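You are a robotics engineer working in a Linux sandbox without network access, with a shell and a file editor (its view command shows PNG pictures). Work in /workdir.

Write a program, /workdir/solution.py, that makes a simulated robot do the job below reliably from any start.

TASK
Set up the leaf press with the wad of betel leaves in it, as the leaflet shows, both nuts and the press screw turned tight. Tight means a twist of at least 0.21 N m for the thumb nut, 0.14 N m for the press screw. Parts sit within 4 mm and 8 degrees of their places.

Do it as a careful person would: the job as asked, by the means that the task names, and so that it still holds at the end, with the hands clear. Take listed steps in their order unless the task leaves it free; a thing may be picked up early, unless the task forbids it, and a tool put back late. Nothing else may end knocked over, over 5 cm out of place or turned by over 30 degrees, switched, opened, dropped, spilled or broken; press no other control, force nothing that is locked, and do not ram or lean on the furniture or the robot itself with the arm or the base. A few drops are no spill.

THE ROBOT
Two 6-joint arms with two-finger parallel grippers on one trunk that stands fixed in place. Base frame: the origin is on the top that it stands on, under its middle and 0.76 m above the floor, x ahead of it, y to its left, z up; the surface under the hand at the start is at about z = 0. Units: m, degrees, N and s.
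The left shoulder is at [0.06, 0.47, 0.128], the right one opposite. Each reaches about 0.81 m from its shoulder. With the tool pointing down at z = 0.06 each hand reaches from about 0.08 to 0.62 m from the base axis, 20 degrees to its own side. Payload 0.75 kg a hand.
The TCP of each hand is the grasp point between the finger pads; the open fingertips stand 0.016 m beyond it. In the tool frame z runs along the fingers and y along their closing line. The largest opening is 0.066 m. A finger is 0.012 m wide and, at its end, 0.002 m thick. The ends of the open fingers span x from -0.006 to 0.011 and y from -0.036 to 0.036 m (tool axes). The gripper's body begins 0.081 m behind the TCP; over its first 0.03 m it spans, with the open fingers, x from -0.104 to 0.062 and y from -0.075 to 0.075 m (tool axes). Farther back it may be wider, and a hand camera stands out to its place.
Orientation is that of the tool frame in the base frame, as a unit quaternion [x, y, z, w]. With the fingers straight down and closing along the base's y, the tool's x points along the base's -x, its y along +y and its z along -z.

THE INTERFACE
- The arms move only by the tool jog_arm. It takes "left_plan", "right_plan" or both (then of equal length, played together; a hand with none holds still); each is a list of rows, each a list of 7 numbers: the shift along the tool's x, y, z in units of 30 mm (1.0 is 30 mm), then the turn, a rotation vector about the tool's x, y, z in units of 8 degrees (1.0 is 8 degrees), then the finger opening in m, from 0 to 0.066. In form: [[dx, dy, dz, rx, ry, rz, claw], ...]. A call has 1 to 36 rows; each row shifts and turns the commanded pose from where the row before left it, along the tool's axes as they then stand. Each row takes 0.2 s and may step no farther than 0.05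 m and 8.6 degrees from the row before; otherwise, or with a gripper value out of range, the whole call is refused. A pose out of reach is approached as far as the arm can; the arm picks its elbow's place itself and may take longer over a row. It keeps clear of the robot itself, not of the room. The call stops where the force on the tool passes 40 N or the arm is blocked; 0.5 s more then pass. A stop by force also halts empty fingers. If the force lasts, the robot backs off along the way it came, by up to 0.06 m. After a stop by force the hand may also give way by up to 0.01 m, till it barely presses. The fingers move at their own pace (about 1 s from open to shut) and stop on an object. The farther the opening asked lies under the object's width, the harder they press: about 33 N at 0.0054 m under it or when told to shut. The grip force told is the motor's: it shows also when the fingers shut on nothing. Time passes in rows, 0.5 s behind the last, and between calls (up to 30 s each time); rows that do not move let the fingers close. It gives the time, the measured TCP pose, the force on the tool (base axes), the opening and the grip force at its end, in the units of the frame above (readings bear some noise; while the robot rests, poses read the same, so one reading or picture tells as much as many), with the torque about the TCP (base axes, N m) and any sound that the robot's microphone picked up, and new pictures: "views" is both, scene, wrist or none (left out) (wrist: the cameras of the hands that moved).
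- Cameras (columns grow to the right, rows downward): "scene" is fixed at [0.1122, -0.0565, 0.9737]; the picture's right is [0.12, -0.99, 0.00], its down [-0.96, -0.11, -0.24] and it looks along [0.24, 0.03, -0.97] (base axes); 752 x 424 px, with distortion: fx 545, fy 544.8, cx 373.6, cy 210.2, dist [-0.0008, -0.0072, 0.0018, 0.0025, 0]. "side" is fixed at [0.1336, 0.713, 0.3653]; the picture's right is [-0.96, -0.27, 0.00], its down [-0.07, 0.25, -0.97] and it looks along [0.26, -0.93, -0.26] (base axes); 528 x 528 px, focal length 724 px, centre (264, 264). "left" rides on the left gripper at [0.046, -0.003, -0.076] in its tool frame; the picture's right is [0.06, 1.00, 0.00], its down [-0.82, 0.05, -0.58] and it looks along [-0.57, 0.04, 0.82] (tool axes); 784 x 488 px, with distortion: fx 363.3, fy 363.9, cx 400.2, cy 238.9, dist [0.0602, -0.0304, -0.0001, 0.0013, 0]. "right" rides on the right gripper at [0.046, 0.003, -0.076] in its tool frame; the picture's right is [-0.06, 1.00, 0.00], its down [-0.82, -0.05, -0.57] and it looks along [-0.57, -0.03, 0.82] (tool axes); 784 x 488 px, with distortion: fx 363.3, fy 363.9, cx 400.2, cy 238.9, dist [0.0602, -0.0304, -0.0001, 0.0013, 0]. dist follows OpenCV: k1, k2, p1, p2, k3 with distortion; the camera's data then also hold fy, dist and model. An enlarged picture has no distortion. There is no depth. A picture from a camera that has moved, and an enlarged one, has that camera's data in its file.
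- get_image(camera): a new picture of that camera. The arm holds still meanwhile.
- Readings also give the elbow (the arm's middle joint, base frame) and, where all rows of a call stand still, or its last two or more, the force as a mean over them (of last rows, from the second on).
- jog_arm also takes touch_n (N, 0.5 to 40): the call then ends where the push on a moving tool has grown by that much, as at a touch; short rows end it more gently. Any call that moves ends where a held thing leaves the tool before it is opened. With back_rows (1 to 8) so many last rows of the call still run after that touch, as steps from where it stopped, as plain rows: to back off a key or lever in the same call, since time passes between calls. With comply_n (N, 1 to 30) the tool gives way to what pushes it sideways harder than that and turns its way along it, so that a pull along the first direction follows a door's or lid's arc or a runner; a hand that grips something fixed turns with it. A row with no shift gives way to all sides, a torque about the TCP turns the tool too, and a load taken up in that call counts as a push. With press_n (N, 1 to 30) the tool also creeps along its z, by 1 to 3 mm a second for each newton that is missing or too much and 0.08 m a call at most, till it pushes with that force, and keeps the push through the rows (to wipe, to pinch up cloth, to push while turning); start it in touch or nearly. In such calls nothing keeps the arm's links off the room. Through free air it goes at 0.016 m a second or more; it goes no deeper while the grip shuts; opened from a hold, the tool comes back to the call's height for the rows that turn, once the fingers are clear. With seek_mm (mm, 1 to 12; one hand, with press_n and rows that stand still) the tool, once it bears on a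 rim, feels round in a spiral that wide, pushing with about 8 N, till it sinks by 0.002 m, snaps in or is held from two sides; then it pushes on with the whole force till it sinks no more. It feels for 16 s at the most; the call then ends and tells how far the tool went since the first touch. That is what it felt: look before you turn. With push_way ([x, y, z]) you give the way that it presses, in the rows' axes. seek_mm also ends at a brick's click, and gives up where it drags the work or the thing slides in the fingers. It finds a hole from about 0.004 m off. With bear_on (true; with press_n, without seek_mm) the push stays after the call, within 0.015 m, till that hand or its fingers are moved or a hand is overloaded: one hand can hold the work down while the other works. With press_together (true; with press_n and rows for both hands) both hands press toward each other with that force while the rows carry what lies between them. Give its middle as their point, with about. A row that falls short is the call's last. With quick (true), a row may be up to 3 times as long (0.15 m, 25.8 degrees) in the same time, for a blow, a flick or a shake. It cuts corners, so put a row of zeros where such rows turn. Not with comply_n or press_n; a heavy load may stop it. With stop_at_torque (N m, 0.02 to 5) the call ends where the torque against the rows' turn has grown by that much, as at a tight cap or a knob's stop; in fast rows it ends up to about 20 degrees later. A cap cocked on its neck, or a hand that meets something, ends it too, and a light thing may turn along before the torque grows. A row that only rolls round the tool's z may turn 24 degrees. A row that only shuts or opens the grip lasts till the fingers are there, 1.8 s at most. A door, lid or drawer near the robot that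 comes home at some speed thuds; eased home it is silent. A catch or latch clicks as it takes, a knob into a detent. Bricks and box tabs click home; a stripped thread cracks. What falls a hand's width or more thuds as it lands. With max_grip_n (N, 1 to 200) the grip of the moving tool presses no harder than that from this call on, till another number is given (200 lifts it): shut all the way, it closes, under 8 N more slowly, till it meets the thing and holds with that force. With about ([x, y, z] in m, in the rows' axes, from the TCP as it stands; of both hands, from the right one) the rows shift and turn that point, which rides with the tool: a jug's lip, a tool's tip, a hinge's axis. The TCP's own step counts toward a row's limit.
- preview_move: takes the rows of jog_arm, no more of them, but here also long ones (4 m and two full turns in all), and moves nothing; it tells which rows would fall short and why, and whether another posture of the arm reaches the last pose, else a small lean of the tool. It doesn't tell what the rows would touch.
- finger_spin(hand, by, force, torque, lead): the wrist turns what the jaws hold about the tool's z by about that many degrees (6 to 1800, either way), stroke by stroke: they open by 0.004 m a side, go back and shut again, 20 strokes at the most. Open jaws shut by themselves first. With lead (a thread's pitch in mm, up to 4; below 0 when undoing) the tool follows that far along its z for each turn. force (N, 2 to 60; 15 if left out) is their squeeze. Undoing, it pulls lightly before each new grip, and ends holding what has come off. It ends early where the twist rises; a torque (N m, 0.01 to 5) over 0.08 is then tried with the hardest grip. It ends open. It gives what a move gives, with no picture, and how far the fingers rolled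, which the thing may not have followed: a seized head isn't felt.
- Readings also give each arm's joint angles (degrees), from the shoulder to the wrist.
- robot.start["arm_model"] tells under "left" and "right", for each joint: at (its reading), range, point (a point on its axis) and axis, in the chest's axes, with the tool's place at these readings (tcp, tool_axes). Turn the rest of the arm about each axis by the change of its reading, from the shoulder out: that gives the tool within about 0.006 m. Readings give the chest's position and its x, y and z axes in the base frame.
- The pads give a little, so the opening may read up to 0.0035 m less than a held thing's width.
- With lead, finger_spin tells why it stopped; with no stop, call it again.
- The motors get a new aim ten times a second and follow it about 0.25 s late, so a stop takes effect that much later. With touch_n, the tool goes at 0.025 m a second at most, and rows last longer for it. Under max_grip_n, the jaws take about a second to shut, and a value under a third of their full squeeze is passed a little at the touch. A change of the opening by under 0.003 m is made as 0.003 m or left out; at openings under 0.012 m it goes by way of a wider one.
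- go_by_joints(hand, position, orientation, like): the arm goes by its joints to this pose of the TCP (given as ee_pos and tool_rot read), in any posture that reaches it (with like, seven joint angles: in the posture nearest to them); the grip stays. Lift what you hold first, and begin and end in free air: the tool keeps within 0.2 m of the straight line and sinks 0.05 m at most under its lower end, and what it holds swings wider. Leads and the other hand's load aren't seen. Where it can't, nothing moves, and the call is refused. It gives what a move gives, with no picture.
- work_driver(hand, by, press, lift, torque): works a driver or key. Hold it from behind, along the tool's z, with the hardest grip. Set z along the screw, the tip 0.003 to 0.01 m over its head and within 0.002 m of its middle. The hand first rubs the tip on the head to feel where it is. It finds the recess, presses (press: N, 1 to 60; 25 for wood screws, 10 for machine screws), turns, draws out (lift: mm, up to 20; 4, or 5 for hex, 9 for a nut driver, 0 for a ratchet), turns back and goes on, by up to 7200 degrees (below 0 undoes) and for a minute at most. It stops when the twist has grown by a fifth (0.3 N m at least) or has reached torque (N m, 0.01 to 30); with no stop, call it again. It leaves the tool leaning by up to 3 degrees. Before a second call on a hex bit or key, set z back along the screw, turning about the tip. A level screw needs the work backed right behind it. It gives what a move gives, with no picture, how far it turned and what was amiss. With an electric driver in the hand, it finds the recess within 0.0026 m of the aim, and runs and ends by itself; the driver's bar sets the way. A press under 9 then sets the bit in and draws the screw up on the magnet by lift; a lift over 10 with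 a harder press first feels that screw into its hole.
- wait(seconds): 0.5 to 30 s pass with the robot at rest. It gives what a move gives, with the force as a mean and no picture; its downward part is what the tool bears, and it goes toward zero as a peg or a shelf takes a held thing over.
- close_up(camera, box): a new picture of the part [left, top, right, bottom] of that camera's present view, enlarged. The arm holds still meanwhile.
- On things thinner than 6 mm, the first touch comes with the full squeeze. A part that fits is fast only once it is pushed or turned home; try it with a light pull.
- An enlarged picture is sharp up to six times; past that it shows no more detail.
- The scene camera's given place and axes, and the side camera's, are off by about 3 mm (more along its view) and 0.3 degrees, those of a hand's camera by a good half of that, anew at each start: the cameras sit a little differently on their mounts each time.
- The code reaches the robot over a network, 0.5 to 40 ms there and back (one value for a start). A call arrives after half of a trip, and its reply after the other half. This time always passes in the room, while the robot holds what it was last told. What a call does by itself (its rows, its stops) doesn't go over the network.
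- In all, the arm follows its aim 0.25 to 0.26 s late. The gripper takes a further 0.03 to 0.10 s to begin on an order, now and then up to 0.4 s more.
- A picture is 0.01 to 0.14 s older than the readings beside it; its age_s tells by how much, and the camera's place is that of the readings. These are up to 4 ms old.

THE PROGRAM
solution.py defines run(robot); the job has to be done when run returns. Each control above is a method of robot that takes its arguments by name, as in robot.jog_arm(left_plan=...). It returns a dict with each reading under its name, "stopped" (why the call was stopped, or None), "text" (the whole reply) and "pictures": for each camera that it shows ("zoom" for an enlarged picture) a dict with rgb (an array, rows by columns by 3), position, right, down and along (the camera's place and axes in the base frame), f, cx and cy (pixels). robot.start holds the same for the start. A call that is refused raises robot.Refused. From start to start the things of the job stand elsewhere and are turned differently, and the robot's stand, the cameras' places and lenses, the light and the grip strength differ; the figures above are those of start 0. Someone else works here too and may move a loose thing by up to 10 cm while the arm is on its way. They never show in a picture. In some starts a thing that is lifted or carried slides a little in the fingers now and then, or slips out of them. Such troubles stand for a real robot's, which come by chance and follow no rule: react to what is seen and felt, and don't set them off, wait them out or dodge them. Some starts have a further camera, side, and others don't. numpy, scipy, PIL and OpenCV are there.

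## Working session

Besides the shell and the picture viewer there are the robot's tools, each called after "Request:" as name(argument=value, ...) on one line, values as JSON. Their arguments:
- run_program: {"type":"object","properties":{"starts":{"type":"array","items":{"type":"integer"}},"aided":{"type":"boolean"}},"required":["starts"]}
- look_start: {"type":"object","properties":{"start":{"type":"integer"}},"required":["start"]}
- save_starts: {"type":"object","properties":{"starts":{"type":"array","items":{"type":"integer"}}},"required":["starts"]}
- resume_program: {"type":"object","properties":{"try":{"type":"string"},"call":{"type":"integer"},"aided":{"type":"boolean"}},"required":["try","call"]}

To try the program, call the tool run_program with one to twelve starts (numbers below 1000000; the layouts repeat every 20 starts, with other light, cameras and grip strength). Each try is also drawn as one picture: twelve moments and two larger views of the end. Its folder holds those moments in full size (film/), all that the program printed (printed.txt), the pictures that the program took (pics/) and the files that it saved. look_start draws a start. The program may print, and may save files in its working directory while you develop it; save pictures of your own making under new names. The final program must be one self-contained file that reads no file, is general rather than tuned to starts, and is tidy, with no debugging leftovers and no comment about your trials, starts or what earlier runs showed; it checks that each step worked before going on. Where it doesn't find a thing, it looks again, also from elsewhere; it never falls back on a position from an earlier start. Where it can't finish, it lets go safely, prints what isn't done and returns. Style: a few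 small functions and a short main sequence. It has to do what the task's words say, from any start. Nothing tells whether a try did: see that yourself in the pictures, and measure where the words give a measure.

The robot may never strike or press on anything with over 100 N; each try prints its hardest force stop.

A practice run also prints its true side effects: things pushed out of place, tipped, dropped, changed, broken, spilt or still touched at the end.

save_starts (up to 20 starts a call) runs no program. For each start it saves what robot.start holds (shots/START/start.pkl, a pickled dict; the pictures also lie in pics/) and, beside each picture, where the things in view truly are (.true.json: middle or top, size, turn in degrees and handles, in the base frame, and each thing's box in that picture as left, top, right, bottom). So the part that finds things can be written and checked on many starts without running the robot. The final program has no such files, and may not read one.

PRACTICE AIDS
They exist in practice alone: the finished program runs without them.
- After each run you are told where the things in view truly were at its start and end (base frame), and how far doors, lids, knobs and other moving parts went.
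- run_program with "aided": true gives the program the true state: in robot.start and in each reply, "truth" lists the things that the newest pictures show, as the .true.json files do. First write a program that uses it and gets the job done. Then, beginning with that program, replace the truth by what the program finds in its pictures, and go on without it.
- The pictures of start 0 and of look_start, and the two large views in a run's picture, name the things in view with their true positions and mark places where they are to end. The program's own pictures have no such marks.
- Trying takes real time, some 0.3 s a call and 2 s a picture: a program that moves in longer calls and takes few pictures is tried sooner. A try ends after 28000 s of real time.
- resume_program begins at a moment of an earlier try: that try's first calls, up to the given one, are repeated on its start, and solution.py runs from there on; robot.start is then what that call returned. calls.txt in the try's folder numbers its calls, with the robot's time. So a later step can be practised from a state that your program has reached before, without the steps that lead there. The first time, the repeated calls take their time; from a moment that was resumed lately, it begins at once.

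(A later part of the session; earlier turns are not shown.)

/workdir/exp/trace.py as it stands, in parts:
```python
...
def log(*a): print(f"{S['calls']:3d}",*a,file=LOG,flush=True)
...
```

```bash
cd /workdir && sed -n '1,/MOUNT piston/p' runs/018_start25/log.txt | cut -c1-260
```

```text
  1    ! jog_arm {} {"left joints allow a turn about the tool's z of": [170.0, -170.0]}
  2    ! jog_arm {} {"right joints allow a turn about the tool's z of": [170.0, -170.0]}
  9    fit search frame 0.60 sight 0.99 [295.1 7.8 -0.0] t0 y116
  9  survey begin frame [287, 10, 72] y-64 t0; beaker [132, 206, 32] y-82 t14; basket [280, 200, 33] y-90 t0; wad [211, 195, 17] y-138 t0; piston [440, 164, 30] y-1 t0; crossbar [236, -205, 25] y-5 t0; nut [196, -143, 15] y-95 t0; nut [312, -139, 15] y158 t0; 
  9    fit search crossbar 0.71 sight 1.00 [243.8 -207.2 14.2] t2 y-5
  9    fit search crossbar 0.22 sight 1.00 [181.7 -198.9 14.9] t35 y175
  9    fit search basket 0.78 sight 1.00 [289.5 198.5 5.1] t1 y-0
  9    fit search basket 0.29 sight 1.00 [290.4 202.6 9.4] t21 y-2
  9    fit search basket 0.17 sight 1.00 [453.0 162.7 3.7] t23 y-1
  9    fit search basket 0.21 sight 1.00 [133.1 209.6 12.0] t26 y1
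  9    fit search beaker 0.55 sight 1.00 [134.4 217.0 4.9] t16 y1
  9    fit search beaker 0.29 sight 1.00 [148.1 204.0 6.1] t14 y1
  9    fit search beaker 0.20 sight 1.00 [433.1 281.0 -1.1] t16 y0
  9    fit search beaker 0.27 sight 1.00 [128.2 -168.3 1.4] t9 y-0
  9    fit search piston 0.54 sight 1.00 [449.7 161.9 2.7] t0 y0
  9    fit search piston 0.24 sight 1.00 [176.4 -99.1 7.3] t18 y-1
  9    fit search piston 0.19 sight 1.00 [260.0 -247.2 5.8] t6 y-0
  9    fit search wad 0.36 sight 1.00 [1.1 2.5 -0.3][0.0 0.0 0.0]
  9    fit search screw 0.41 sight 1.00 [464.2 -157.3 22.4] t90 y-156
  9    fit search nut 0.88 sight 1.00 [204.0 -144.5 4.2] t2 y0
  9    fit search nut 0.84 sight 1.00 [321.1 -141.3 4.2] t6 y1
  9    fit search nut 0.26 sight 1.00 [500.2 -276.6 8.1] t12 y-1
  9    fit search nut 0.24 sight 1.00 [165.0 269.6 10.6] t38 y1
  9    fit search nut 0.84 sight 1.00 [321.1 -141.3 4.2] t6 y1
  9    fit search nut 0.26 sight 1.00 [500.2 -276.6 8.1] t12 y-1
  9    fit search nut 0.24 sight 1.00 [165.0 269.6 10.6] t38 y1
  9    fit search nut 0.21 sight 1.00 [188.9 -262.1 9.7] t34 y4
  9  begin blue board [314.0 197.3 -0.0] t0 y180
  9  begin teal board [315.9 -184.8 -0.0] t0 y-5
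  9  begin frame [295.1 7.8 -0.0] t0 y116
  9  begin crossbar [243.8 -207.2 14.2] t2 y-5
  9  begin basket [289.5 198.5 5.1] t1 y-0
  9  begin beaker [134.4 217.0 4.9] t16 y1
  9  begin piston [449.7 161.9 2.7] t0 y0
  9  begin wad [221.1 193.5 5.7] t0 y0
  9  begin screw [464.2 -157.3 22.4] t90 y-156
  9  begin nut [204.0 -144.5 4.2] t2 y0
  9  begin nut [321.1 -141.3 4.2] t6 y1
  9 === MOUNT beaker cpu 19s
 10    ! jog_arm {} {"left joints allow a turn about the tool's z of": [110.0, -230.0]}
 10   travel l look_at [232.9 171.3 250.6] tilt 0 miss [-2.4 1.8 2.5][-0.7 -0.1 -0.1]
 11   look l look_at learnt [8.3 -4.0 -0.2][-0.2 -0.4 -2.6] | beaker [132, 206, 32] y-82 t14
 12    ! jog_arm {} {"left joints allow a turn about the tool's z of": [70.0, -270.0]}
 12   travel l look_at [184.5 225.4 125.2] tilt 0 miss [1.3 -2.2 -0.3][0.3 0.0 -0.2]
 13   look l look_at learnt [0.4 -0.0 0.1][-0.0 -0.0 0.1] | beaker [132, 206, 32] y-82 t14
 14    ! jog_arm {} {"left joints allow a turn about the tool's z of": [90.0, -250.0]}
 14   travel l look_at [167.5 269.3 107.3] tilt 17 miss [0.4 0.2 -0.4][0.1 0.2 0.5]
 15   look l look_at learnt [-0.1 -0.2 -0.1][-0.0 0.0 0.1] | beaker [132, 206, 32] y-82 t14
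 15    fit inspect beaker 0.34 sight 1.00 [12.4 -11.3 -0.5][-12.3 -15.7 -3.3]
 15    fit inspect beaker 0.42 sight 1.00 [148.5 204.2 5.9] t15 y-1
 15    fit inspect beaker 0.16 sight 1.00 [116.1 232.4 42.9] t94 y98
 15    fit inspect beaker 0.43 sight 1.00 [148.5 204.2 5.9] t15 y1
 15    fit inspect beaker 0.13 sight 1.00 [152.0 210.3 43.7] t94 y21
 15    fit confirm basket 0.38 sight 0.49 [-2.8 2.6 4.6][2.0 2.5 -0.1]
 15    fit confirm wad 0.35 sight 0.88 [-0.1 -1.5 1.6][-0.0 -0.0 -0.0]
 15  inspect beaker [148.5 204.2 5.9] t15 y1 lost: []
 15  route beaker left lean 0 h38 SEAT 0.3s
 16    ! jog_arm {} {"left joints allow a turn about the tool's z of": [60.0, -280.0]}
 16   travel l pick [121.6 204.6 97.0] tilt 15 miss [-2.1 0.1 -0.4][-0.2 0.0 -0.0]
 17   look l pick learnt [-0.1 0.0 0.0][-0.1 0.0 -0.0] | beaker [132, 206, 32] y-82 t14
 17    fit pick beaker 0.49 sight 1.00 [-0.2 0.2 -1.2][-0.4 0.8 -0.1]
 18    ! jog_arm {} {"left joints allow a turn about the tool's z of": [60.0, -280.0]}
 19    ! jog_arm {} {"left joints allow a turn about the tool's z of": [60.0, -280.0]}
 20    ! jog_arm {} {"left joints allow a turn about the tool's z of": [60.0, -280.0]}
 21    ! jog_arm {} {"left joints allow a turn about the tool's z of": [60.0, -280.0]}
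 22    ! jog_arm {} {"left joints allow a turn about the tool's z of": [60.0, -280.0]}
 22   ease left -0.3 [0.1 0.6 0.4][-0.0 0.1 0.2] 12.6/1.5/3N 7.1/0.4/3N 0.8/0.3/4N -0.3/0.6/3N
 23    ! jog_arm {'max_grip_n': 15} {"left joints allow a turn about the tool's z of": [60.0, -280.0]}
 23   fingers pick 0 -> 56.4 12.9 [0.9 0.1 -0.1][0.0 -0.3 0.2]
 24    ! jog_arm {} {"left joints allow a turn about the tool's z of": [60.0, -280.0]}
 25   look l check_hand learnt [-0.2 0.1 -0.1][-0.0 0.0 -0.0] | frame [287, 10, 72] y-64 t0; beaker [133, 207, 82] y-81 t14
 25    fit check_hand beaker 0.45 sight 0.87 [-0.6 0.7 0.1][-0.1 0.5 -0.0]
 25  route beaker left lean 0 h38 SEAT 0.0s
 26    ! jog_arm {} {"left joints allow a turn about the tool's z of": [30.0, -310.0]}
 26   travel l lower [293.4 8.6 100.6] tilt 0 miss [2.6 2.4 3.2][-0.4 -0.5 0.2]
 27   look l check_hand learnt [0.3 0.5 0.6][-0.1 -0.1 0.1] | frame [287, 10, 72] y-64 t0; beaker [285, 8, 71] y-80 t1
 27    fit check_hand beaker 0.44 sight 0.87 [0.1 -0.0 -0.1][-0.0 0.2 -0.0]
 28    ! jog_arm {} {"left joints allow a turn about the tool's z of": [30.0, -310.0]}
 29    ! jog_arm {} {"left joints allow a turn about the tool's z of": [30.0, -310.0]}
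 30    ! jog_arm {} {"left joints allow a turn about the tool's z of": [30.0, -310.0]}
 31    ! jog_arm {} {"left joints allow a turn about the tool's z of": [30.0, -310.0]}
 32    ! jog_arm {} {"left joints allow a turn about the tool's z of": [30.0, -310.0]}
 32   ease left -1.2 [-0.2 -0.5 1.2][-0.1 -0.1 -0.2] 0.1/1.9/2N -1.2/3.2/1N -1.2/2.5/0N -1.2/0.5/0N
 33   look l check_hand learnt [-0.1 0.2 -0.1][0.0 0.0 -0.0] | frame [287, 10, 72] y-64 t0; beaker [287, 10, 53] y-79 t0
 33    fit check_hand beaker 0.43 sight 0.87 [0.0 0.1 -0.1][-0.1 -0.0 0.0]
 34    ! jog_arm {} {"left joints allow a turn about the tool's z of": [30.0, -310.0]}
 35    ! jog_arm {} {"left joints allow a turn about the tool's z of": [30.0, -310.0]}
 35   ease left -0.0 [-0.0 -0.4 0.0][0.1 -0.1 0.0] 1.7/0.3/2N -0.0/0.4/1N
 36    ! jog_arm {} {"left joints allow a turn about the tool's z of": [30.0, -310.0]}
 37    ! jog_arm {} {"left joints allow a turn about the tool's z of": [30.0, -310.0]}
 38    ! jog_arm {} {"left joints allow a turn about the tool's z of": [30.0, -310.0]}
 38   ease left 1.7 [-0.3 0.4 -1.7][0.3 0.1 0.0] 6.5/0.9/2N 2.0/0.0/4N 1.7/0.5/8N
 39    ! jog_arm {} {"left joints allow a turn about the tool's z of": [30.0, -310.0]}
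 40    ! jog_arm {} {"left joints allow a turn about the tool's z of": [30.0, -310.0]}
 40   fingers let_go 66 -> 66.0 0.0 [0.1 0.5 -1.4][0.0 -0.0 -0.0]
 41    ! jog_arm {} {"left joints allow a turn about the tool's z of": [30.0, -310.0]}
 42   look l move learnt [0.0 0.0 0.1][-0.0 -0.0 -0.1] | frame [287, 10, 72] y-64 t0; beaker [287, 10, 42] y-79 t0
 42    fit sits beaker 0.55 sight 1.00 [0.1 0.0 -0.8][0.5 1.0 0.0]
 42  sits beaker True
 42 === MOUNT basket cpu 29s
 43    ! jog_arm {} {"left joints allow a turn about the tool's z of": [40.0, -300.0]}
 43   travel l look_at [338.4 202.2 122.3] tilt 0 miss [-0.0 -1.2 -1.6][0.6 -0.1 -0.2]
 44   look l look_at learnt [-0.4 -0.2 -0.3][-0.1 0.0 0.1] | basket [338, 204, 33] y-90 t0
 45    ! jog_arm {} {"left joints allow a turn about the tool's z of": [60.0, -280.0]}
 45   travel l look_at [333.3 249.0 104.5] tilt 17 miss [2.0 2.2 0.1][0.2 0.2 0.3]
 46   look l look_at learnt [0.0 0.2 -0.3][0.0 0.0 -0.0] | basket [338, 204, 33] y-90 t0
 46    fit inspect basket 0.04 sight 1.00 [-0.3 10.0 5.3][10.2 3.3 -0.3]
 46    fit inspect basket 0.06 sight 1.00 [311.2 180.7 14.3] t18 y1
 46    fit inspect basket 0.09 sight 1.00 [298.3 213.3 34.0] t83 y-20
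 46    fit inspect basket 0.06 sight 1.00 [289.9 175.1 9.3] t3 y0
 46    fit inspect basket 0.09 sight 1.00 [271.2 134.3 51.0] t167 y-60
 46    fit confirm blue board 0.50 sight 0.64 [1.0 -0.1 -0.3][0.0 -0.0 -0.0]
 46    fit confirm piston 0.25 sight 0.17 [0.4 -3.9 2.0][-11.3 -9.5 0.1]
 46    fit confirm wad 0.44 sight 1.00 [-1.3 -0.0 -1.2][0.0 -0.0 0.0]
 46  inspect basket None lost: ['basket']
 47    ! jog_arm {} {"left joints allow a turn about the tool's z of": [170.0, -170.0]}
 47   travel l use [250.0 470.0 270.0] tilt 0 miss [1.1 -2.0 1.3][0.9 -0.0 -0.0]
 54    fit search frame 0.58 sight 0.89 [295.1 7.8 -0.0] t0 y116
 54  survey find frame [287, 10, 72] y-64 t0; beaker [287, 10, 42] y-79 t0; basket [338, 204, 33] y-90 t0; wad [211, 195, 17] y-138 t0; piston [440, 164, 30] y-1 t0; crossbar [236, -205, 25] y-5 t0; nut [196, -143, 15] y-95 t0; nut [312, -139, 15] y158 t0; scr
 54    fit search basket 0.79 sight 1.00 [347.7 202.5 4.3] t1 y-0
 54    fit search basket 0.24 sight 1.00 [352.0 206.8 9.9] t25 y-1
 54    fit search basket 0.72 sight 1.00 [347.1 202.3 51.6] t172 y-160
 54    fit search basket 0.16 sight 0.91 [252.1 -9.0 24.1] t69 y20
 54    fit search basket 0.21 sight 0.93 [321.6 28.2 28.5] t61 y-141
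 55    ! jog_arm {} {"left joints allow a turn about the tool's z of": [140.0, -200.0]}
 55   travel l look_at [332.0 250.9 116.1] tilt 0 miss [-4.1 0.5 2.4][-0.8 -0.3 -0.1]
 56   look l look_at learnt [-0.5 0.3 0.3][0.0 0.0 0.0] | basket [338, 204, 33] y-90 t0
 57    ! jog_arm {} {"left joints allow a turn about the tool's z of": [70.0, -270.0]}
 57   travel l look_at [381.8 239.9 116.1] tilt 0 miss [2.6 -0.8 -1.2][-0.2 -0.1 -0.1]
 58   look l look_at learnt [-0.4 -0.2 -0.1][0.0 0.0 -0.0] | basket [338, 204, 33] y-90 t0
 58    fit inspect basket 0.53 sight 1.00 [-0.3 -0.9 3.6][0.1 0.2 0.0]
 58    fit inspect basket 0.53 sight 1.00 [347.3 201.6 8.0] t1 y0
 58    fit inspect basket 0.17 sight 1.00 [348.6 190.1 53.0] t175 y100
 58    fit inspect basket 0.53 sight 1.00 [347.3 201.6 8.0] t1 y-0
 58    fit inspect basket 0.17 sight 1.00 [341.1 191.9 53.2] t176 y80
 58    fit confirm piston 0.53 sight 1.00 [-1.1 -1.3 5.1][-0.2 0.2 -0.0]
 58  inspect basket [347.3 201.6 8.0] t1 y0 lost: []
 58  route basket left lean 0 h37 SEAT 0.3s
 59    ! jog_arm {} {"left joints allow a turn about the tool's z of": [80.0, -260.0]}
 59   travel l pick [344.4 198.6 101.8] tilt 1 miss [-0.6 -0.4 1.6][-0.3 0.1 0.3]
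 60   look l pick learnt [0.2 0.1 0.0][-0.0 0.0 0.1] | basket [338, 204, 33] y-90 t0
 60    fit pick basket 0.64 sight 1.00 [-0.8 -0.9 -0.2][-1.0 0.8 -0.0]
 61    ! jog_arm {} {"left joints allow a turn about the tool's z of": [80.0, -260.0]}
 62    ! jog_arm {} {"left joints allow a turn about the tool's z of": [80.0, -260.0]}
 63    ! jog_arm {} {"left joints allow a turn about the tool's z of": [80.0, -260.0]}
 64    ! jog_arm {} {"left joints allow a turn about the tool's z of": [80.0, -260.0]}
 65    ! jog_arm {} {"left joints allow a turn about the tool's z of": [80.0, -260.0]}
 65   ease left -0.1 [-0.8 -0.6 0.1][-0.0 -0.2 -0.0] 12.6/0.4/1N 8.7/0.9/3N 1.3/0.8/1N -0.1/1.0/2N
 66    ! jog_arm {'max_grip_n': 15} {"left joints allow a turn about the tool's z of": [80.0, -260.0]}
 66   fingers pick 0 -> 46.9 14.2 [0.0 0.5 -1.3][0.2 -0.1 -0.2]
 67    ! jog_arm {} {"left joints allow a turn about the tool's z of": [80.0, -260.0]}
 68   look l check_hand learnt [0.2 -0.1 0.0][0.0 -0.1 -0.0] | frame [287, 10, 72] y-64 t0; basket [338, 204, 83] y-90 t0
 68    fit check_hand basket 0.57 sight 0.82 [-0.2 0.0 -1.0][0.2 0.6 -0.0]
 68  route basket left lean 1 h36 SEAT 0.0s
 69    ! jog_arm {} {"left joints allow a turn about the tool's z of": [30.0, -310.0]}
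 69   travel l lower [293.9 8.4 146.3] tilt 1 miss [2.1 0.4 -1.1][-0.5 0.4 0.3]
 70   look l check_hand learnt [0.3 -0.1 0.1][-0.1 -0.0 0.0] | frame [287, 10, 72] y-64 t0; basket [285, 10, 120] y-161 t0
 70    fit check_hand basket 0.51 sight 0.82 [-0.4 0.1 -0.0][-0.1 -0.5 0.0]
 70    fit confirm beaker 0.36 sight 0.71 [0.7 -1.2 0.0][-0.0 -0.0 -0.0]
 71    ! jog_arm {} {"left joints allow a turn about the tool's z of": [30.0, -310.0]}
 72    ! jog_arm {} {"left joints allow a turn about the tool's z of": [30.0, -310.0]}
 73    ! jog_arm {} {"left joints allow a turn about the tool's z of": [30.0, -310.0]}
 74    ! jog_arm {} {"left joints allow a turn about the tool's z of": [30.0, -310.0]}
 75    ! jog_arm {} {"left joints allow a turn about the tool's z of": [30.0, -310.0]}
 76    ! jog_arm {} {"left joints allow a turn about the tool's z of": [30.0, -310.0]}
 77    ! jog_arm {} {"left joints allow a turn about the tool's z of": [30.0, -310.0]}
 78    ! jog_arm {} {"left joints allow a turn about the tool's z of": [30.0, -310.0]}
 78   ease left -8.2 [-0.2 -0.3 8.2][0.1 -0.4 -0.4] 0.5/2.5/2N -1.7/2.4/2N -4.5/2.1/2N -4.6/1.9/0N -6.5/2.4/1N -8.1/1.0/1N -8.2/0.4/1N
 79   look l check_hand learnt [0.1 0.0 -0.2][0.0 -0.0 -0.0] | frame [287, 10, 72] y-64 t0; basket [288, 9, 91] y-160 t0
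 79    fit check_hand basket 0.51 sight 0.82 [-0.1 -0.1 0.0][0.2 -0.1 -0.0]
 79   ease left -5.4 [-0.1 -0.6 5.4][-0.1 -0.3 -0.6] 
 80    ! jog_arm {} {"left joints allow a turn about the tool's z of": [30.0, -310.0]}
 81    ! jog_arm {} {"left joints allow a turn about the tool's z of": [30.0, -310.0]}
 82    ! jog_arm {} {"left joints allow a turn about the tool's z of": [30.0, -310.0]}
 83    ! jog_arm {} {"left joints allow a turn about the tool's z of": [30.0, -310.0]}
 84    ! jog_arm {} {"left joints allow a turn about the tool's z of": [30.0, -310.0]}
 85    ! jog_arm {} {"left joints allow a turn about the tool's z of": [30.0, -310.0]}
 86    ! jog_arm {} {"left joints allow a turn about the tool's z of": [30.0, -310.0]}
 87    ! jog_arm {} {"left joints allow a turn about the tool's z of": [30.0, -310.0]}
 88    ! jog_arm {} {"left joints allow a turn about the tool's z of": [30.0, -310.0]}
 88   ease left 2.0 [0.2 0.9 -2.0][0.2 0.1 0.3] 27.9/1.0/3N 23.9/0.6/2N 19.2/0.5/1N 13.7/0.5/3N 9.7/0.7/2N 4.2/0.9/3N 2.4/0.7/6N 2.3/0.6/6N 2.0/1.0/10N
 89    ! jog_arm {} {"left joints allow a turn about the tool's z of": [30.0, -310.0]}
 90    ! jog_arm {} {"left joints allow a turn about the tool's z of": [30.0, -310.0]}
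 90   fingers let_go 57 -> 56.8 0.1 [0.1 0.1 0.2][0.0 -0.0 0.0]
 91    ! jog_arm {} {"left joints allow a turn about the tool's z of": [30.0, -310.0]}
 92   look l move learnt [0.1 0.1 -0.1][-0.0 0.0 0.0] | frame [287, 10, 72] y-64 t0; basket [287, 8, 63] y-161 t0
 92    fit sits basket 0.57 sight 1.00 [-0.9 -0.2 -0.8][0.5 0.4 -0.0]
 92  sits basket True
 92 === MOUNT wad cpu 60s
 93    ! jog_arm {} {"left joints allow a turn about the tool's z of": [30.0, -310.0]}
 93   travel l look_at [270.2 180.7 86.4] tilt 0 miss [-1.6 -2.8 -2.3][0.7 0.4 -0.3]
 94   look l look_at learnt [-0.2 -0.2 0.1][-0.1 0.0 -0.0] | wad [211, 195, 17] y-138 t0
 95    ! jog_arm {} {"left joints allow a turn about the tool's z of": [90.0, -250.0]}
 95   travel l look_at [254.8 229.4 86.4] tilt 0 miss [1.8 1.2 0.7][0.3 0.1 0.3]
 96   look l look_at learnt [0.1 0.4 -0.1][0.1 0.1 0.0] | wad [211, 195, 17] y-138 t0
 96    fit inspect wad 0.41 sight 1.00 [0.0 0.5 0.4][0.0 0.0 0.0]
 96    fit inspect wad 0.41 sight 1.00 [-0.6 0.2 0.7][0.0 0.0 0.0]
 96    fit inspect wad 0.32 sight 1.00 [229.6 192.0 16.8] t90 y-4
 96    fit inspect wad 0.41 sight 1.00 [-0.6 -0.8 0.7][0.0 0.0 0.0]
 96    fit inspect wad 0.32 sight 1.00 [229.6 192.0 16.8] t90 y-4
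 96    fit confirm blue board 0.50 sight 0.45 [1.0 0.3 -0.3][0.0 -0.0 0.1]
 96  inspect wad [220.4 192.2 6.7] t0 y-0 lost: []
 96  route wad left lean 0 h12 SEAT 0.3s
 97    ! jog_arm {} {"left joints allow a turn about the tool's z of": [100.0, -250.0]}
 97   travel l pick [218.1 190.3 75.6] tilt 0 miss [-2.0 1.6 1.0][-0.2 -0.1 -0.0]
 98   look l pick learnt [0.0 0.1 0.2][0.0 -0.0 0.0] | wad [211, 195, 17] y-138 t0
 98    fit pick wad 0.40 sight 1.00 [0.2 0.1 0.3][-0.0 -0.0 -0.0]
 99    ! jog_arm {} {"left joints allow a turn about the tool's z of": [90.0, -250.0]}
100    ! jog_arm {} {"left joints allow a turn about the tool's z of": [90.0, -250.0]}
101    ! jog_arm {} {"left joints allow a turn about the tool's z of": [90.0, -250.0]}
102    ! jog_arm {} {"left joints allow a turn about the tool's z of": [90.0, -250.0]}
103    ! jog_arm {} {"left joints allow a turn about the tool's z of": [90.0, -250.0]}
104    ! jog_arm {} {"left joints allow a turn about the tool's z of": [90.0, -250.0]}
105    ! jog_arm {} {"left joints allow a turn about the tool's z of": [100.0, -250.0]}
106    ! jog_arm {} {"left joints allow a turn about the tool's z of": [100.0, -250.0]}
106   ease left -1.1 [0.5 1.0 1.1][0.1 0.1 0.2] 14.3/1.2/3N 8.5/1.0/2N 2.2/0.8/3N 0.1/2.2/3N -0.6/1.7/1N -1.1/1.2/2N -1.1/1.1/1N
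107    ! jog_arm {'max_grip_n': 4} {"left joints allow a turn about the tool's z of": [100.0, -250.0]}
107   fingers pick 0 -> 31.7 3.7 [0.6 1.3 -0.6][0.1 0.1 0.3]
108    ! jog_arm {} {"left joints allow a turn about the tool's z of": [90.0, -250.0]}
109   look l check_hand learnt [0.1 0.1 -0.1][0.0 -0.0 -0.0] | frame [287, 10, 72] y-64 t0; wad [210, 195, 69] y-139 t0
109    fit check_hand wad 0.38 sight 0.85 [-1.5 1.5 2.3][-0.0 11.5 0.3]
109  route wad left lean 11 h13 SEAT 0.0s
110    ! jog_arm {} {"left joints allow a turn about the tool's z of": [130.0, -210.0]}
110   travel l lower [295.5 9.8 144.4] tilt 11 miss [0.4 1.1 2.5][-0.1 -0.2 0.4]
111   look l check_hand learnt [-0.8 0.1 0.2][0.1 0.1 -0.1] | frame [287, 10, 72] y-64 t0; wad [286, 10, 125] y-98 t11
111    fit check_hand wad 0.46 sight 0.86 [-1.1 -0.2 -0.3][-0.0 -11.5 0.0]
112    ! jog_arm {} {"left joints allow a turn about the tool's z of": [140.0, -200.0]}
113    ! jog_arm {} {"left joints allow a turn about the tool's z of": [140.0, -200.0]}
114    ! jog_arm {} {"left joints allow a turn about the tool's z of": [140.0, -200.0]}
115    ! jog_arm {} {"left joints allow a turn about the tool's z of": [140.0, -200.0]}
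116    ! jog_arm {} {"left joints allow a turn about the tool's z of": [140.0, -200.0]}
116   ease left -2.2 [-0.5 0.5 2.2][-0.1 -0.0 -0.0] 4.1/1.9/0N -0.0/1.9/3N -1.8/1.1/2N -2.2/0.7/2N
117   look l check_hand learnt [-0.0 -0.1 -0.0][0.0 0.0 -0.0] | frame [287, 10, 72] y-64 t0; wad [287, 9, 106] y-97 t0
117    fit check_hand wad 0.33 sight 0.90 [0.3 -0.2 2.8][-0.0 11.5 0.3]
117   ease left -2.0 [-0.3 0.3 2.0][-11.5 1.8 -0.1] 
118    ! jog_arm {} {"left joints allow a turn about the tool's z of": [140.0, -210.0]}
118   ease left -0.5 [2.6 -0.4 0.5][-5.6 0.6 0.4] -0.5/2.6/-0N
119    ! jog_arm {} {"left joints allow a turn about the tool's z of": [140.0, -210.0]}
120    ! jog_arm {} {"left joints allow a turn about the tool's z of": [140.0, -210.0]}
120   fingers let_go 38 -> 37.6 0.0 [0.2 -0.0 1.6][0.1 -0.1 -0.1]
121    ! jog_arm {} {"left joints allow a turn about the tool's z of": [140.0, -210.0]}
122   look l move learnt [-0.0 0.1 -0.2][0.0 0.1 0.0] | frame [287, 10, 72] y-64 t0; wad [289, 14, 59] y-166 t85
122    fit sits wad 0.24 sight 0.61 [2.4 1.2 0.9][-0.0 -0.0 -0.0]
122  sits wad True
122 === MOUNT piston cpu 67s
```

```bash
cd /workdir && cat > lg <<'EOF'
#!/bin/bash
# usage: lg run from to
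grep -v "! jog_arm {[^}]*} {\"[a-z]* joints allow a turn about the tool's z of\": \[[-0-9., ]*\]}$" /workdir/runs/$1/log.txt | awk -v a=${2:-0} -v b=${3:-99999} '$1+0>=a && $1+0<=b' | grep -v "${SKIP:-zzzz}" | sed "s/\"[a-z]* joints allow a turn about the tool's z of\": \[[-0-9., ]*\]//" | cut -c1-${W:-230}
EOF
chmod +x lg; grep -n "MOUNT\|PRINT" runs/018_start24/log.txt | head -5; grep "MOUNT\|PRINT" runs/018_start21/log.txt; SKIP="fit search\|fit inspect\|travel\|fit confirm" ./lg 018_start24 85 135
```

```text
39:  9 === MOUNT beaker cpu 20s
105: 47 === MOUNT basket cpu 30s
175: 86 === MOUNT wad cpu 41s
281:168 PRINT Trying again: the wad left the fingers.
382:220 PRINT Trying again: the wad isn't to be found.
  9 === MOUNT beaker cpu 20s
 51 === MOUNT basket cpu 29s
 93 === MOUNT wad cpu 40s
151 === MOUNT piston cpu 55s
237 === MOUNT crossbar cpu 71s
275 === MOUNT nut cpu 86s
385 PRINT Trying again: the nut isn't where it was.
394 PRINT Trying again: the nut isn't where it was.
404 PRINT Trying again: the nut isn't where it was.
488 PRINT Trying again: the nut left the fingers.
505 PRINT Trying again: the nut isn't where it was.
512 PRINT Trying again: no way to bring the nut to its place.
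519 PRINT Trying again: no way to bring the nut to its place.
526 PRINT Trying again: no way to bring the nut to its place.
529 PRINT Stopped: the nut can't be brought to its seat. Not done: nut, nut, screw
 86   look l move learnt [0.3 0.2 0.2][-0.0 0.0 0.1] | frame [265, -39, 72] y-61 t0; basket [266, -41, 63] y70 t0
 86    fit sits basket 0.57 sight 0.93 [0.3 0.0 -1.1][0.6 -0.2 0.0]
 86  sits basket True
 86 === MOUNT wad cpu 41s
 88   look l look_at learnt [0.0 -1.6 -0.1][-0.0 -0.0 -0.1] | wad [350, 109, 17] y-96 t0
 90   look l look_at learnt [-0.4 -0.1 -0.2][0.2 0.1 -0.0] | wad [350, 109, 17] y-96 t0
 90  inspect wad [348.4 105.3 6.8] t0 y0 lost: []
 90  route wad left lean 0 h12 SEAT 0.3s
 92   look l pick learnt [-0.1 0.1 0.1][0.0 0.0 0.1] | wad [350, 109, 17] y-96 t0
 92    fit pick wad 0.37 sight 1.00 [0.9 0.7 -1.9][-0.0 -0.0 -0.0]
 97   ease left -1.8 [0.8 0.2 1.8][0.2 0.0 0.1] 13.1/0.3/2N 6.9/0.4/4N 2.7/0.9/3N -1.8/0.8/2N
 98   fingers pick 0 -> 32.0 4.6 [-0.6 0.8 -0.8][0.3 -0.0 0.0]
100   look l check_hand learnt [0.0 -0.0 0.1][0.0 0.0 0.0] | frame [265, -39, 72] y-61 t0; wad [348, 110, 65] y-96 t1
100    fit check_hand wad 0.41 sight 0.85 [-1.4 0.4 4.8][0.0 0.0 0.0]
100  route wad left lean 0 h15 SEAT 0.0s
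102   look l check_hand learnt [0.8 -0.1 -0.5][-0.0 0.1 -0.1] | frame [265, -39, 72] y-61 t0; wad [266, -45, 132] y-62 t1
102    fit check_hand wad 0.33 sight 0.84 [1.7 -0.4 -0.3][-0.0 11.5 0.1]
104    ! jog_arm {} {'left hand out of reach, approached as far as the arm can': 'row 1 (row 1: the arm is stretched; short by 0.004 m and 3.0 degrees)', }
105    ! jog_arm {} {'left hand out of reach, approached as far as the arm can': 'row 1 (row 1: the arm is stretched; short by 0.006 m and 3.0 degrees)', }
106    ! jog_arm {} {'left hand out of reach, approached as far as the arm can': 'row 1 (row 1: the arm is stretched; short by 0.006 m and 3.0 degrees)', }
108    ! jog_arm {} {'left hand out of reach, approached as far as the arm can': 'row 1 (row 1: the arm is stretched; short by 0.004 m and 2.0 degrees)', }
109    ! jog_arm {} {'left hand out of reach, approached as far as the arm can': 'row 1 (row 1: the arm is stretched; short by 0.003 m and 2.0 degrees)', }
110    ! jog_arm {} {'left hand out of reach, approached as far as the arm can': 'row 1 (row 1: the arm is stretched; short by 0.003 m and 2.0 degrees)', }
111    ! jog_arm {} {'left hand out of reach, approached as far as the arm can': 'row 1 (row 1: the arm is stretched; short by 0.006 m and 2.0 degrees)', }
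112    ! jog_arm {} {'left hand out of reach, approached as far as the arm can': 'row 1 (row 1: the arm is stretched; short by 0.004 m and 1.0 degrees)', }
113    ! jog_arm {} {'left hand out of reach, approached as far as the arm can': 'row 1 (row 1: the arm is stretched; short by 0.004 m and 1.0 degrees)', }
114    ! jog_arm {} {'left hand out of reach, approached as far as the arm can': 'row 1 (row 1: the arm is stretched; short by 0.004 m and 1.0 degrees)', }
115    ! jog_arm {} {'left hand out of reach, approached as far as the arm can': 'row 1 (row 1: the arm is stretched; short by 0.004 m and 1.0 degrees)', }
116    ! jog_arm {} {'left hand out of reach, approached as far as the arm can': 'row 1 (row 1: the arm is stretched; short by 0.003 m and 1.0 degrees)', }
117    ! jog_arm {} {'left hand out of reach, approached as far as the arm can': 'row 1 (row 1: the arm is stretched; short by 0.004 m and 1.0 degrees)', }
118    ! jog_arm {} {'left hand out of reach, approached as far as the arm can': 'row 1 (row 1: the arm is stretched; short by 0.004 m and 1.0 degrees)', }
119    ! jog_arm {} {'left hand out of reach, approached as far as the arm can': 'row 1 (row 1: the arm is stretched; short by 0.005 m and 1.0 degrees)', }
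120    ! jog_arm {} {'left hand out of reach, approached as far as the arm can': 'row 1 (row 1: the arm is stretched; short by 0.006 m and 1.0 degrees)', }
121    ! jog_arm {} {'left hand out of reach, approached as far as the arm can': 'row 1 (row 1: the arm is stretched; short by 0.005 m and 1.0 degrees)', }
122    ! jog_arm {} {'left hand out of reach, approached as far as the arm can': 'row 1 (row 1: the arm is stretched; short by 0.004 m and 1.0 degrees)', }
123    ! jog_arm {} {'left hand out of reach, approached as far as the arm can': 'row 1 (row 1: the arm is stretched; short by 0.006 m and 1.0 degrees)', }
124    ! jog_arm {} {'left hand out of reach, approached as far as the arm can': 'row 1 (row 1: the arm is stretched; short by 0.005 m and 1.0 degrees)', }
125    ! jog_arm {} {'left hand out of reach, approached as far as the arm can': 'row 1 (row 1: the arm is stretched; short by 0.006 m and 1.0 degrees)', }
126    ! jog_arm {} {'left hand out of reach, approached as far as the arm can': 'row 1 (row 1: the arm is stretched; short by 0.004 m and 0.0 degrees)', }
127    ! jog_arm {} {'left hand out of reach, approached as far as the arm can': 'row 1 (row 1: the arm is stretched; short by 0.005 m and 0.0 degrees)', }
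128    ! jog_arm {} {'left hand out of reach, approached as far as the arm can': 'row 1 (row 1: the arm is stretched; short by 0.005 m and 0.0 degrees)', }
128   ease left -8.6 [3.1 -8.1 8.3][0.1 -0.2 0.1] 11.8/2.5/-1N 10.8/2.5/-1N -3.6/1.7/0N 6.1/1.7/-1N 2.1/2.8/-1N 0.8/2.5/0N 8.3/3.5/0N 3.7/2.7/1N 1.3/3.1/-0N 0.2/4.9/-1N 0.4/4.9/-1N -3.1/4.4/-0N -6.6/5.4/-1N -6.5/5.4/-1N 3.4/7.1/-0
129   look l check_hand learnt [-0.0 -0.3 0.3][-0.0 -0.0 0.0] | frame [265, -39, 72] y-61 t0; wad [261, -37, 102] y-62 t11
129    fit check_hand wad 0.37 sight 0.81 [0.1 0.1 -0.3][0.0 0.0 -0.1]
130    ! jog_arm {} {'left hand out of reach, approached as far as the arm can': 'row 1 (row 1: the arm is stretched; short by 0.005 m and 0.0 degrees)', }
131    ! jog_arm {} {'left hand out of reach, approached as far as the arm can': 'row 1 (row 1: the arm is stretched; short by 0.005 m and 0.0 degrees)', }
132    ! jog_arm {} {'left hand out of reach, approached as far as the arm can': 'row 1 (row 1: the arm is stretched; short by 0.005 m and 0.0 degrees)', }
133    ! jog_arm {} {'left hand out of reach, approached as far as the arm can': 'row 1 (row 1: the arm is stretched; short by 0.005 m and 0.0 degrees)', }
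134    ! jog_arm {} {'left hand out of reach, approached as far as the arm can': 'row 1 (row 1: the arm is stretched; short by 0.007 m and 1.0 degrees)', }
135    ! jog_arm {} {'left hand out of reach, approached as far as the arm can': 'row 1 (row 1: the arm is stretched; short by 0.006 m and 1.0 degrees)', }
```

```bash
cd /workdir && SKIP="fit search\|travel\|fit confirm\|out of reach" W=330 ./lg 018_start21 151 385 | grep -v "fit inspect" | awk '$1+0>=225 || /ease/' | cut -c1-330
```

```text
164   ease left -2.6 [-0.7 -0.6 2.6][-0.0 0.1 0.1] 14.7/0.4/2N 8.8/0.5/3N 3.1/0.8/2N -1.0/1.6/2N -2.4/1.9/1N -2.6/0.9/2N
172   ease left 0.3 [-0.9 0.4 -0.3][-0.1 -0.1 -0.4] 4.2/2.5/0N 0.3/1.0/-1N
175   ease left 0.0 [-0.9 1.0 -0.0][-0.0 0.2 -0.5] 3.8/3.6/1N 0.0/1.3/2N
180   ease left 1.9 [0.0 1.4 -1.9][0.3 0.1 0.3] 2.7/2.0/3N 2.3/2.1/4N 2.4/1.7/2N 2.3/1.6/6N 1.9/1.4/9N
194   ease left 0.5 [0.7 0.6 -0.5][0.1 -0.0 -0.0] 13.7/1.5/4N 7.8/0.8/3N 2.9/0.7/2N 0.5/0.9/3N
215   ease left -2.8 [0.2 -0.1 2.8][-0.2 -0.2 0.1] 1.5/1.0/1N 1.4/1.1/3N 0.1/1.0/2N 0.1/1.0/0N 0.1/1.1/1N 0.1/1.0/0N 0.1/1.1/1N 0.1/0.9/-2N 0.2/0.9/-1N 0.2/2.9/-3N 1.0/1.0/-1N 1.4/0.3/-1N 1.4/0.9/-0N 1.3/1.1/1N -2.8/0.2/-2N
227   ease left -3.3 [-0.6 0.2 3.3][-0.0 0.1 -0.0] 1.1/1.1/-1N -1.8/1.2/-2N -2.2/1.2/-1N -2.4/0.8/-3N -2.2/1.7/-0N -2.2/1.7/-0N -2.1/1.7/-1N -2.1/0.8/-1N -2.3/1.5/1N -3.3/1.6/2N -3.3/0.7/-0N
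233   ease left 3.9 [-1.4 0.7 -3.9][0.1 0.1 -0.3] 28.1/0.7/3N 23.0/0.8/3N 19.5/0.6/3N 13.6/0.4/3N 5.3/1.0/1N 3.9/1.5/7N
235   fingers let_go 25 -> 25.0 0.1 [0.1 0.2 0.2][-0.0 -0.0 -0.0]
237   look l move learnt [0.1 0.1 0.1][-0.0 -0.0 -0.0] | frame [248, 55, 72] y-96 t0; piston [249, 56, 82] y-27 t0
237    fit sits piston 0.48 sight 0.90 [0.7 -1.6 0.2][-0.3 0.5 0.0]
237  sits piston True
237 === MOUNT crossbar cpu 71s
240   look r look_at learnt [-14.6 19.1 0.8][3.8 -1.8 0.4] | crossbar [248, -137, 15] y95 t0
242   look r look_at learnt [-2.4 0.4 0.2][-0.2 0.4 0.1] | crossbar [248, -137, 15] y95 t0
244   look r look_at learnt [0.2 -0.6 0.6][-0.2 0.2 0.0] | crossbar [248, -137, 15] y95 t0
244  inspect crossbar [241.4 -130.6 5.9] t4 y95 lost: []
244  route crossbar right lean 0 h5 SEAT 1.6s
246   look r pick learnt [-0.5 0.0 -0.1][0.2 0.1 -0.0] | crossbar [248, -137, 15] y95 t0
246    fit pick crossbar 0.71 sight 0.83 [-0.6 -0.6 0.8][0.0 3.8 -0.0]
251   ease left -0.5 [0.2 1.0 0.5][0.4 -0.0 -0.2] 14.9/0.2/2N 8.3/0.8/3N 2.9/0.5/2N -0.5/1.0/2N
252   fingers pick 0 -> 29.6 32.8 [-0.3 0.3 -0.1][0.1 0.2 -0.3]
254   look r check_hand learnt [0.2 -0.2 0.0][-0.0 -0.0 0.1] | frame [248, 55, 72] y-96 t0; crossbar [247, -138, 62] y95 t0
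254    fit check_hand crossbar 0.61 sight 0.78 [-0.6 -0.4 -0.2][1.4 0.6 -0.5]
254  route crossbar right lean 2 h5 SEAT 0.0s
256   look r check_hand learnt [1.6 -1.4 -0.8][-0.1 -0.2 -0.1] | frame [248, 55, 72] y-96 t0; crossbar [249, 53, 171] y-96 t9
256    fit check_hand crossbar 0.51 sight 0.73 [1.6 0.0 4.5][-0.8 8.3 0.2]
259   ease left -3.0 [-0.5 -0.5 3.0][-0.2 0.1 -0.2] -2.9/0.8/-0N -3.0/0.7/0N
260   look r check_hand learnt [0.0 0.2 0.3][0.1 0.0 -0.1] | frame [248, 55, 72] y-96 t0; crossbar [248, 55, 155] y-96 t3
260    fit check_hand crossbar 0.59 sight 0.78 [0.1 -0.2 -1.7][0.3 -1.9 -0.1]
265   ease left 0.7 [-1.8 -1.3 -0.7][-0.5 0.2 0.3] 9.3/2.8/-7N 7.2/1.8/-7N 2.3/1.4/-6N 1.8/1.5/-4N 0.7/2.3/0N
271   ease left 3.0 [0.3 -1.1 -3.0][-0.2 0.2 0.0] 29.4/1.7/-0N 19.5/1.1/-0N 12.6/0.9/-0N 2.9/0.7/1N 2.8/1.0/4N 3.0/1.1/5N
273   fingers let_go 40 -> 39.8 0.1 [0.2 1.4 2.4][0.4 0.1 -0.1]
275   look r move learnt [0.1 0.0 -0.1][-0.1 -0.0 0.0] | frame [248, 55, 72] y-96 t0; crossbar [248, 56, 124] y-97 t0
275    fit sits crossbar 0.71 sight 0.71 [-0.1 1.6 -1.3][-0.1 0.4 -0.4]
275  sits crossbar True
275 === MOUNT nut cpu 86s
277   look r look_at learnt [-1.1 0.5 0.4][0.1 0.1 -0.2] | nut [346, -171, 15] y7 t0; nut [401, -73, 10] y-13 t42
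279   look r look_at NOT learnt [0.0 0.0 0.0][0.0 0.0 0.0] | nut [346, -171, 15] y7 t0; nut [401, -73, 10] y-13 t42
279  inspect nut [338.1 -164.7 8.2] t1 y-1 lost: ['screw']
279  route nut right lean 0 h4 SEAT 0.5s
281   look r pick learnt [0.2 0.5 -0.1][-0.1 -0.2 0.0] | nut [346, -171, 15] y7 t0; nut [401, -73, 10] y-13 t42
281    fit pick nut 0.77 sight 1.00 [0.5 1.1 -2.1][1.1 -0.8 -0.0]
287   ease left -2.8 [0.2 1.0 2.8][0.1 -0.1 0.1] 13.1/1.1/2N 7.0/1.0/2N 2.2/1.2/3N 0.2/1.3/3N -2.8/1.0/2N
288   fingers pick 0 -> 25.4 12.3 [-1.5 -0.4 0.1][-0.2 0.5 0.1]
290   look r check_hand learnt [-0.1 -0.0 0.1][-0.1 -0.1 0.0] | frame [248, 55, 72] y-96 t0; nut [345, -171, 64] y5 t1; nut [401, -73, 10] y-13 t42
290    fit check_hand nut 0.71 sight 0.68 [-2.9 -0.2 1.8][0.1 -1.5 0.0]
290  route nut right lean 2 h3 stand [100.0 -157.0 0.0] t0 y0 5.3s
292   look r check_hand learnt [-0.0 -0.4 0.2][-0.2 0.1 -0.0] | frame [248, 55, 72] y-96 t0; nut [110, -165, 33] y5 t1; nut [401, -73, 10] y-13 t42
292    fit check_hand nut 0.63 sight 0.67 [0.3 0.0 -0.4][0.0 0.3 -0.0]
295   ease left -0.6 [0.4 -0.1 0.6][0.1 -0.1 0.2] 1.9/0.7/2N -0.6/0.4/2N
296   look r check_hand learnt [0.1 -0.0 0.2][0.0 0.0 -0.1] | frame [248, 55, 72] y-96 t0; nut [107, -164, 13] y5 t1; nut [401, -73, 10] y-13 t42
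296    fit check_hand nut 0.64 sight 0.68 [-0.2 0.0 0.2][-0.1 -0.1 -0.0]
297   ease left 0.2 [-0.8 0.3 -0.2][0.1 -0.0 0.1] 0.2/0.9/3N
300   ease left 1.9 [-0.8 0.2 -1.9][-0.1 -0.0 -0.0] 2.6/1.1/3N 2.2/1.0/6N 1.9/0.9/13N
302   fingers let_go 35 -> 35.5 0.0 [-0.1 0.2 0.1][0.1 0.1 -0.0]
305   look r look_at learnt [0.2 -0.1 -0.4][0.0 0.1 0.1] | nut [108, -165, 7] y5 t0; nut [401, -73, 10] y-13 t42
307   look r look_at learnt [-0.3 0.8 0.2][0.3 0.2 0.1] | nut [108, -165, 7] y5 t0; nut [401, -73, 10] y-13 t42
307  inspect nut [100.4 -158.6 0.4] t1 y0 lost: ['screw']
307  route nut right lean 0 h4 SEAT 0.6s
309   look r pick learnt [0.3 -0.9 0.2][-0.2 -0.1 0.1] | nut [108, -165, 7] y5 t0; nut [401, -73, 10] y-13 t42
309    fit pick nut 0.76 sight 1.00 [0.5 0.7 -1.7][1.6 -0.5 0.0]
314   ease left 0.7 [0.6 -0.2 -0.7][-0.1 0.1 0.2] 12.9/0.9/2N 7.3/1.1/2N 1.8/0.8/3N 0.7/0.7/2N
315   fingers pick 0 -> 27.3 12.9 [-0.9 -0.2 -1.8][-0.3 0.2 0.5]
317   look r check_hand learnt [0.2 0.1 -0.2][-0.0 -0.1 -0.0] | frame [248, 55, 72] y-96 t0; nut [106, -163, 59] y5 t0; nut [401, -73, 10] y-13 t42
317    fit check_hand nut 0.68 sight 0.72 [-1.6 0.6 -1.1][0.1 -1.3 -0.0]
317  route nut right lean 1 h4 SEAT 0.0s
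319   look r check_hand learnt [-0.2 -0.3 -0.4][-0.1 0.1 -0.0] | frame [248, 55, 72] y-96 t0; nut [241, -5, 173] y-55 t1; nut [401, -73, 10] y-13 t42
319    fit check_hand nut 0.67 sight 0.73 [-0.3 -0.1 0.3][-0.1 -0.9 0.0]
321   ease left -0.9 [-0.1 0.3 0.9][0.2 0.2 0.2] -0.9/0.3/2N
322   look r check_hand learnt [-0.1 -0.1 -0.1][-0.0 0.0 0.0] | frame [248, 55, 72] y-96 t0; nut [241, -7, 156] y-55 t1; nut [401, -73, 10] y-13 t42
322    fit check_hand nut 0.71 sight 0.74 [0.1 -0.0 0.1][0.1 0.7 0.0]
328   ease left 0.7 [-0.4 0.3 -0.7][-0.1 0.3 0.0] 0.3/1.1/2N 0.1/1.2/2N 0.2/1.1/2N 0.3/1.2/0N 0.2/2.8/-4N 0.7/0.5/-0N
332   ease left -0.0 [-0.2 -0.2 0.0][-0.3 0.2 0.1] 6.5/0.5/-1N 4.5/1.6/2N 2.0/0.3/3N -0.0/0.3/2N
333    ! finger_spin {'hand': 'right', 'by': 1200, 'force': 20, 'torque': 0.3, 'lead': 1.5} {'stopped': 'the force on the tool changed by as much as was asked; the commanded pose is now the measured one', 'fingers rolled': 60.0, 'strokes': 1}
335   fingers let_go 44 -> 44.5 0.1 [0.2 0.2 0.0][0.1 0.1 -0.0]
337   look r move learnt [-0.3 0.2 0.3][0.3 0.2 -0.0] | frame [248, 55, 72] y-96 t0; nut [241, -6, 141] y-116 t0; nut [401, -73, 10] y-13 t42
337    fit sits nut 0.37 sight 0.94 [-0.1 -0.0 7.7][-4.5 2.5 -0.0]
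337  sits nut False
339   look r look_at learnt [0.2 -0.6 -0.2][-0.1 0.0 -0.0] | nut [241, -6, 141] y-116 t0; nut [401, -73, 10] y-13 t42
341   look r look_at learnt [0.3 -0.3 0.1][-0.1 -0.1 0.0] | nut [241, -6, 141] y-116 t0; nut [401, -73, 10] y-13 t42
341  inspect nut [234.6 -0.5 134.5] t1 y84 lost: ['screw']
341  route nut right lean 0 h4 SEAT 0.7s
343   look r pick learnt [-0.2 -0.1 0.1][-0.0 0.0 -0.0] | nut [241, -6, 141] y-116 t0; nut [401, -73, 10] y-13 t42
343    fit pick nut 0.77 sight 0.95 [0.3 -0.0 -1.2][0.6 0.6 0.1]
349   ease left -1.9 [0.7 -0.1 1.9][-0.1 -0.1 0.2] 9.3/0.8/2N 3.5/0.8/2N 2.7/1.1/1N 1.6/1.2/1N -1.9/0.7/2N
350   fingers pick 0 -> 25.4 15.6 [0.3 -0.3 -0.0][-0.1 -0.1 0.3]
352   look r check_hand learnt [0.0 0.1 -0.1][0.0 -0.0 -0.1] | frame [248, 55, 72] y-96 t0; nut [240, -8, 195] y-118 t0; nut [401, -73, 10] y-13 t42
352    fit check_hand nut 0.62 sight 0.66 [-0.7 -0.1 0.8][-0.1 -0.4 -0.0]
352  route nut right lean 0 h3 SEAT 0.0s
354   look r check_hand learnt [0.2 -0.1 0.3][0.0 -0.0 -0.0] | frame [248, 55, 72] y-96 t0; nut [240, -4, 172] y-111 t1; nut [401, -73, 10] y-13 t42
354    fit check_hand nut 0.57 sight 0.66 [-0.0 0.0 0.1][0.0 0.0 0.0]
358   ease left -0.9 [-0.1 0.3 0.9][-0.0 -0.2 0.1] 2.6/0.3/1N 0.8/0.2/2N -0.9/0.3/2N
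359   look r check_hand learnt [-0.1 0.1 -0.1][0.0 0.0 -0.0] | frame [248, 55, 72] y-96 t0; nut [241, -6, 155] y-111 t1; nut [401, -73, 10] y-13 t42
359    fit check_hand nut 0.67 sight 0.66 [0.0 0.0 0.0][-0.1 0.1 0.0]
372   ease left -0.1 [-0.2 -0.5 0.1][-0.2 0.3 -0.1] 1.1/2.0/-1N 1.2/1.9/-0N 1.0/1.8/2N -0.0/0.8/2N -0.0/0.7/2N 0.0/1.5/-2N 0.5/1.8/-2N 0.5/0.8/-2N 1.3/0.5/-4N 1.4/0.5/-2N 1.6/0.8/1N 1.6/0.8/-1N -0.1/0.6/0N
374   ease left 4.3 [-0.6 -1.5 -4.3][-0.6 0.4 -0.2] 5.1/1.5/3N 4.3/1.6/7N
375    ! finger_spin {'hand': 'right', 'by': 1200, 'force': 20, 'torque': 0.3, 'lead': 1.5} {'stopped': 'the force on the tool changed by as much as was asked; the commanded pose is now the measured one', 'heard': 'thud', 'fingers rolled': 60.0, 'strokes': 1}
377   fingers let_go 53 -> 52.6 0.0 [0.2 -0.1 0.6][0.2 -0.0 -0.0]
379   look r move learnt [-0.1 0.6 -0.6][0.1 0.0 0.0] | frame [248, 55, 72] y-96 t0; nut [153, 20, 7] y-7 t0; nut [401, -73, 10] y-13 t42
379    fit sits nut 0.21 sight 0.98 [0.0 3.3 5.8][15.4 1.9 0.0]
379  sits nut False
381   look r look_at learnt [0.1 -0.3 0.3][0.0 -0.1 0.1] | nut [153, 20, 7] y-7 t0; nut [401, -73, 10] y-13 t42
383   look r look_at learnt [-0.0 -0.5 -0.0][-0.1 -0.0 -0.1] | nut [153, 20, 7] y-7 t0; nut [401, -73, 10] y-13 t42
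383  inspect nut [232.1 -56.3 23.7] t100 y-96 lost: []
383  route nut right lean 120 h14 stand [380.1 33.0 13.6] t90 y45 5.4s
385   look r pick learnt [0.6 0.9 0.6][0.1 -0.2 0.1] | nut [153, 20, 7] y-7 t0; nut [401, -73, 10] y-13 t42
385    fit pick nut 0.16 sight 1.00 [-0.8 2.8 -4.6][-1.7 -0.3 -2.0]
385 PRINT Trying again: the nut isn't where it was.
```

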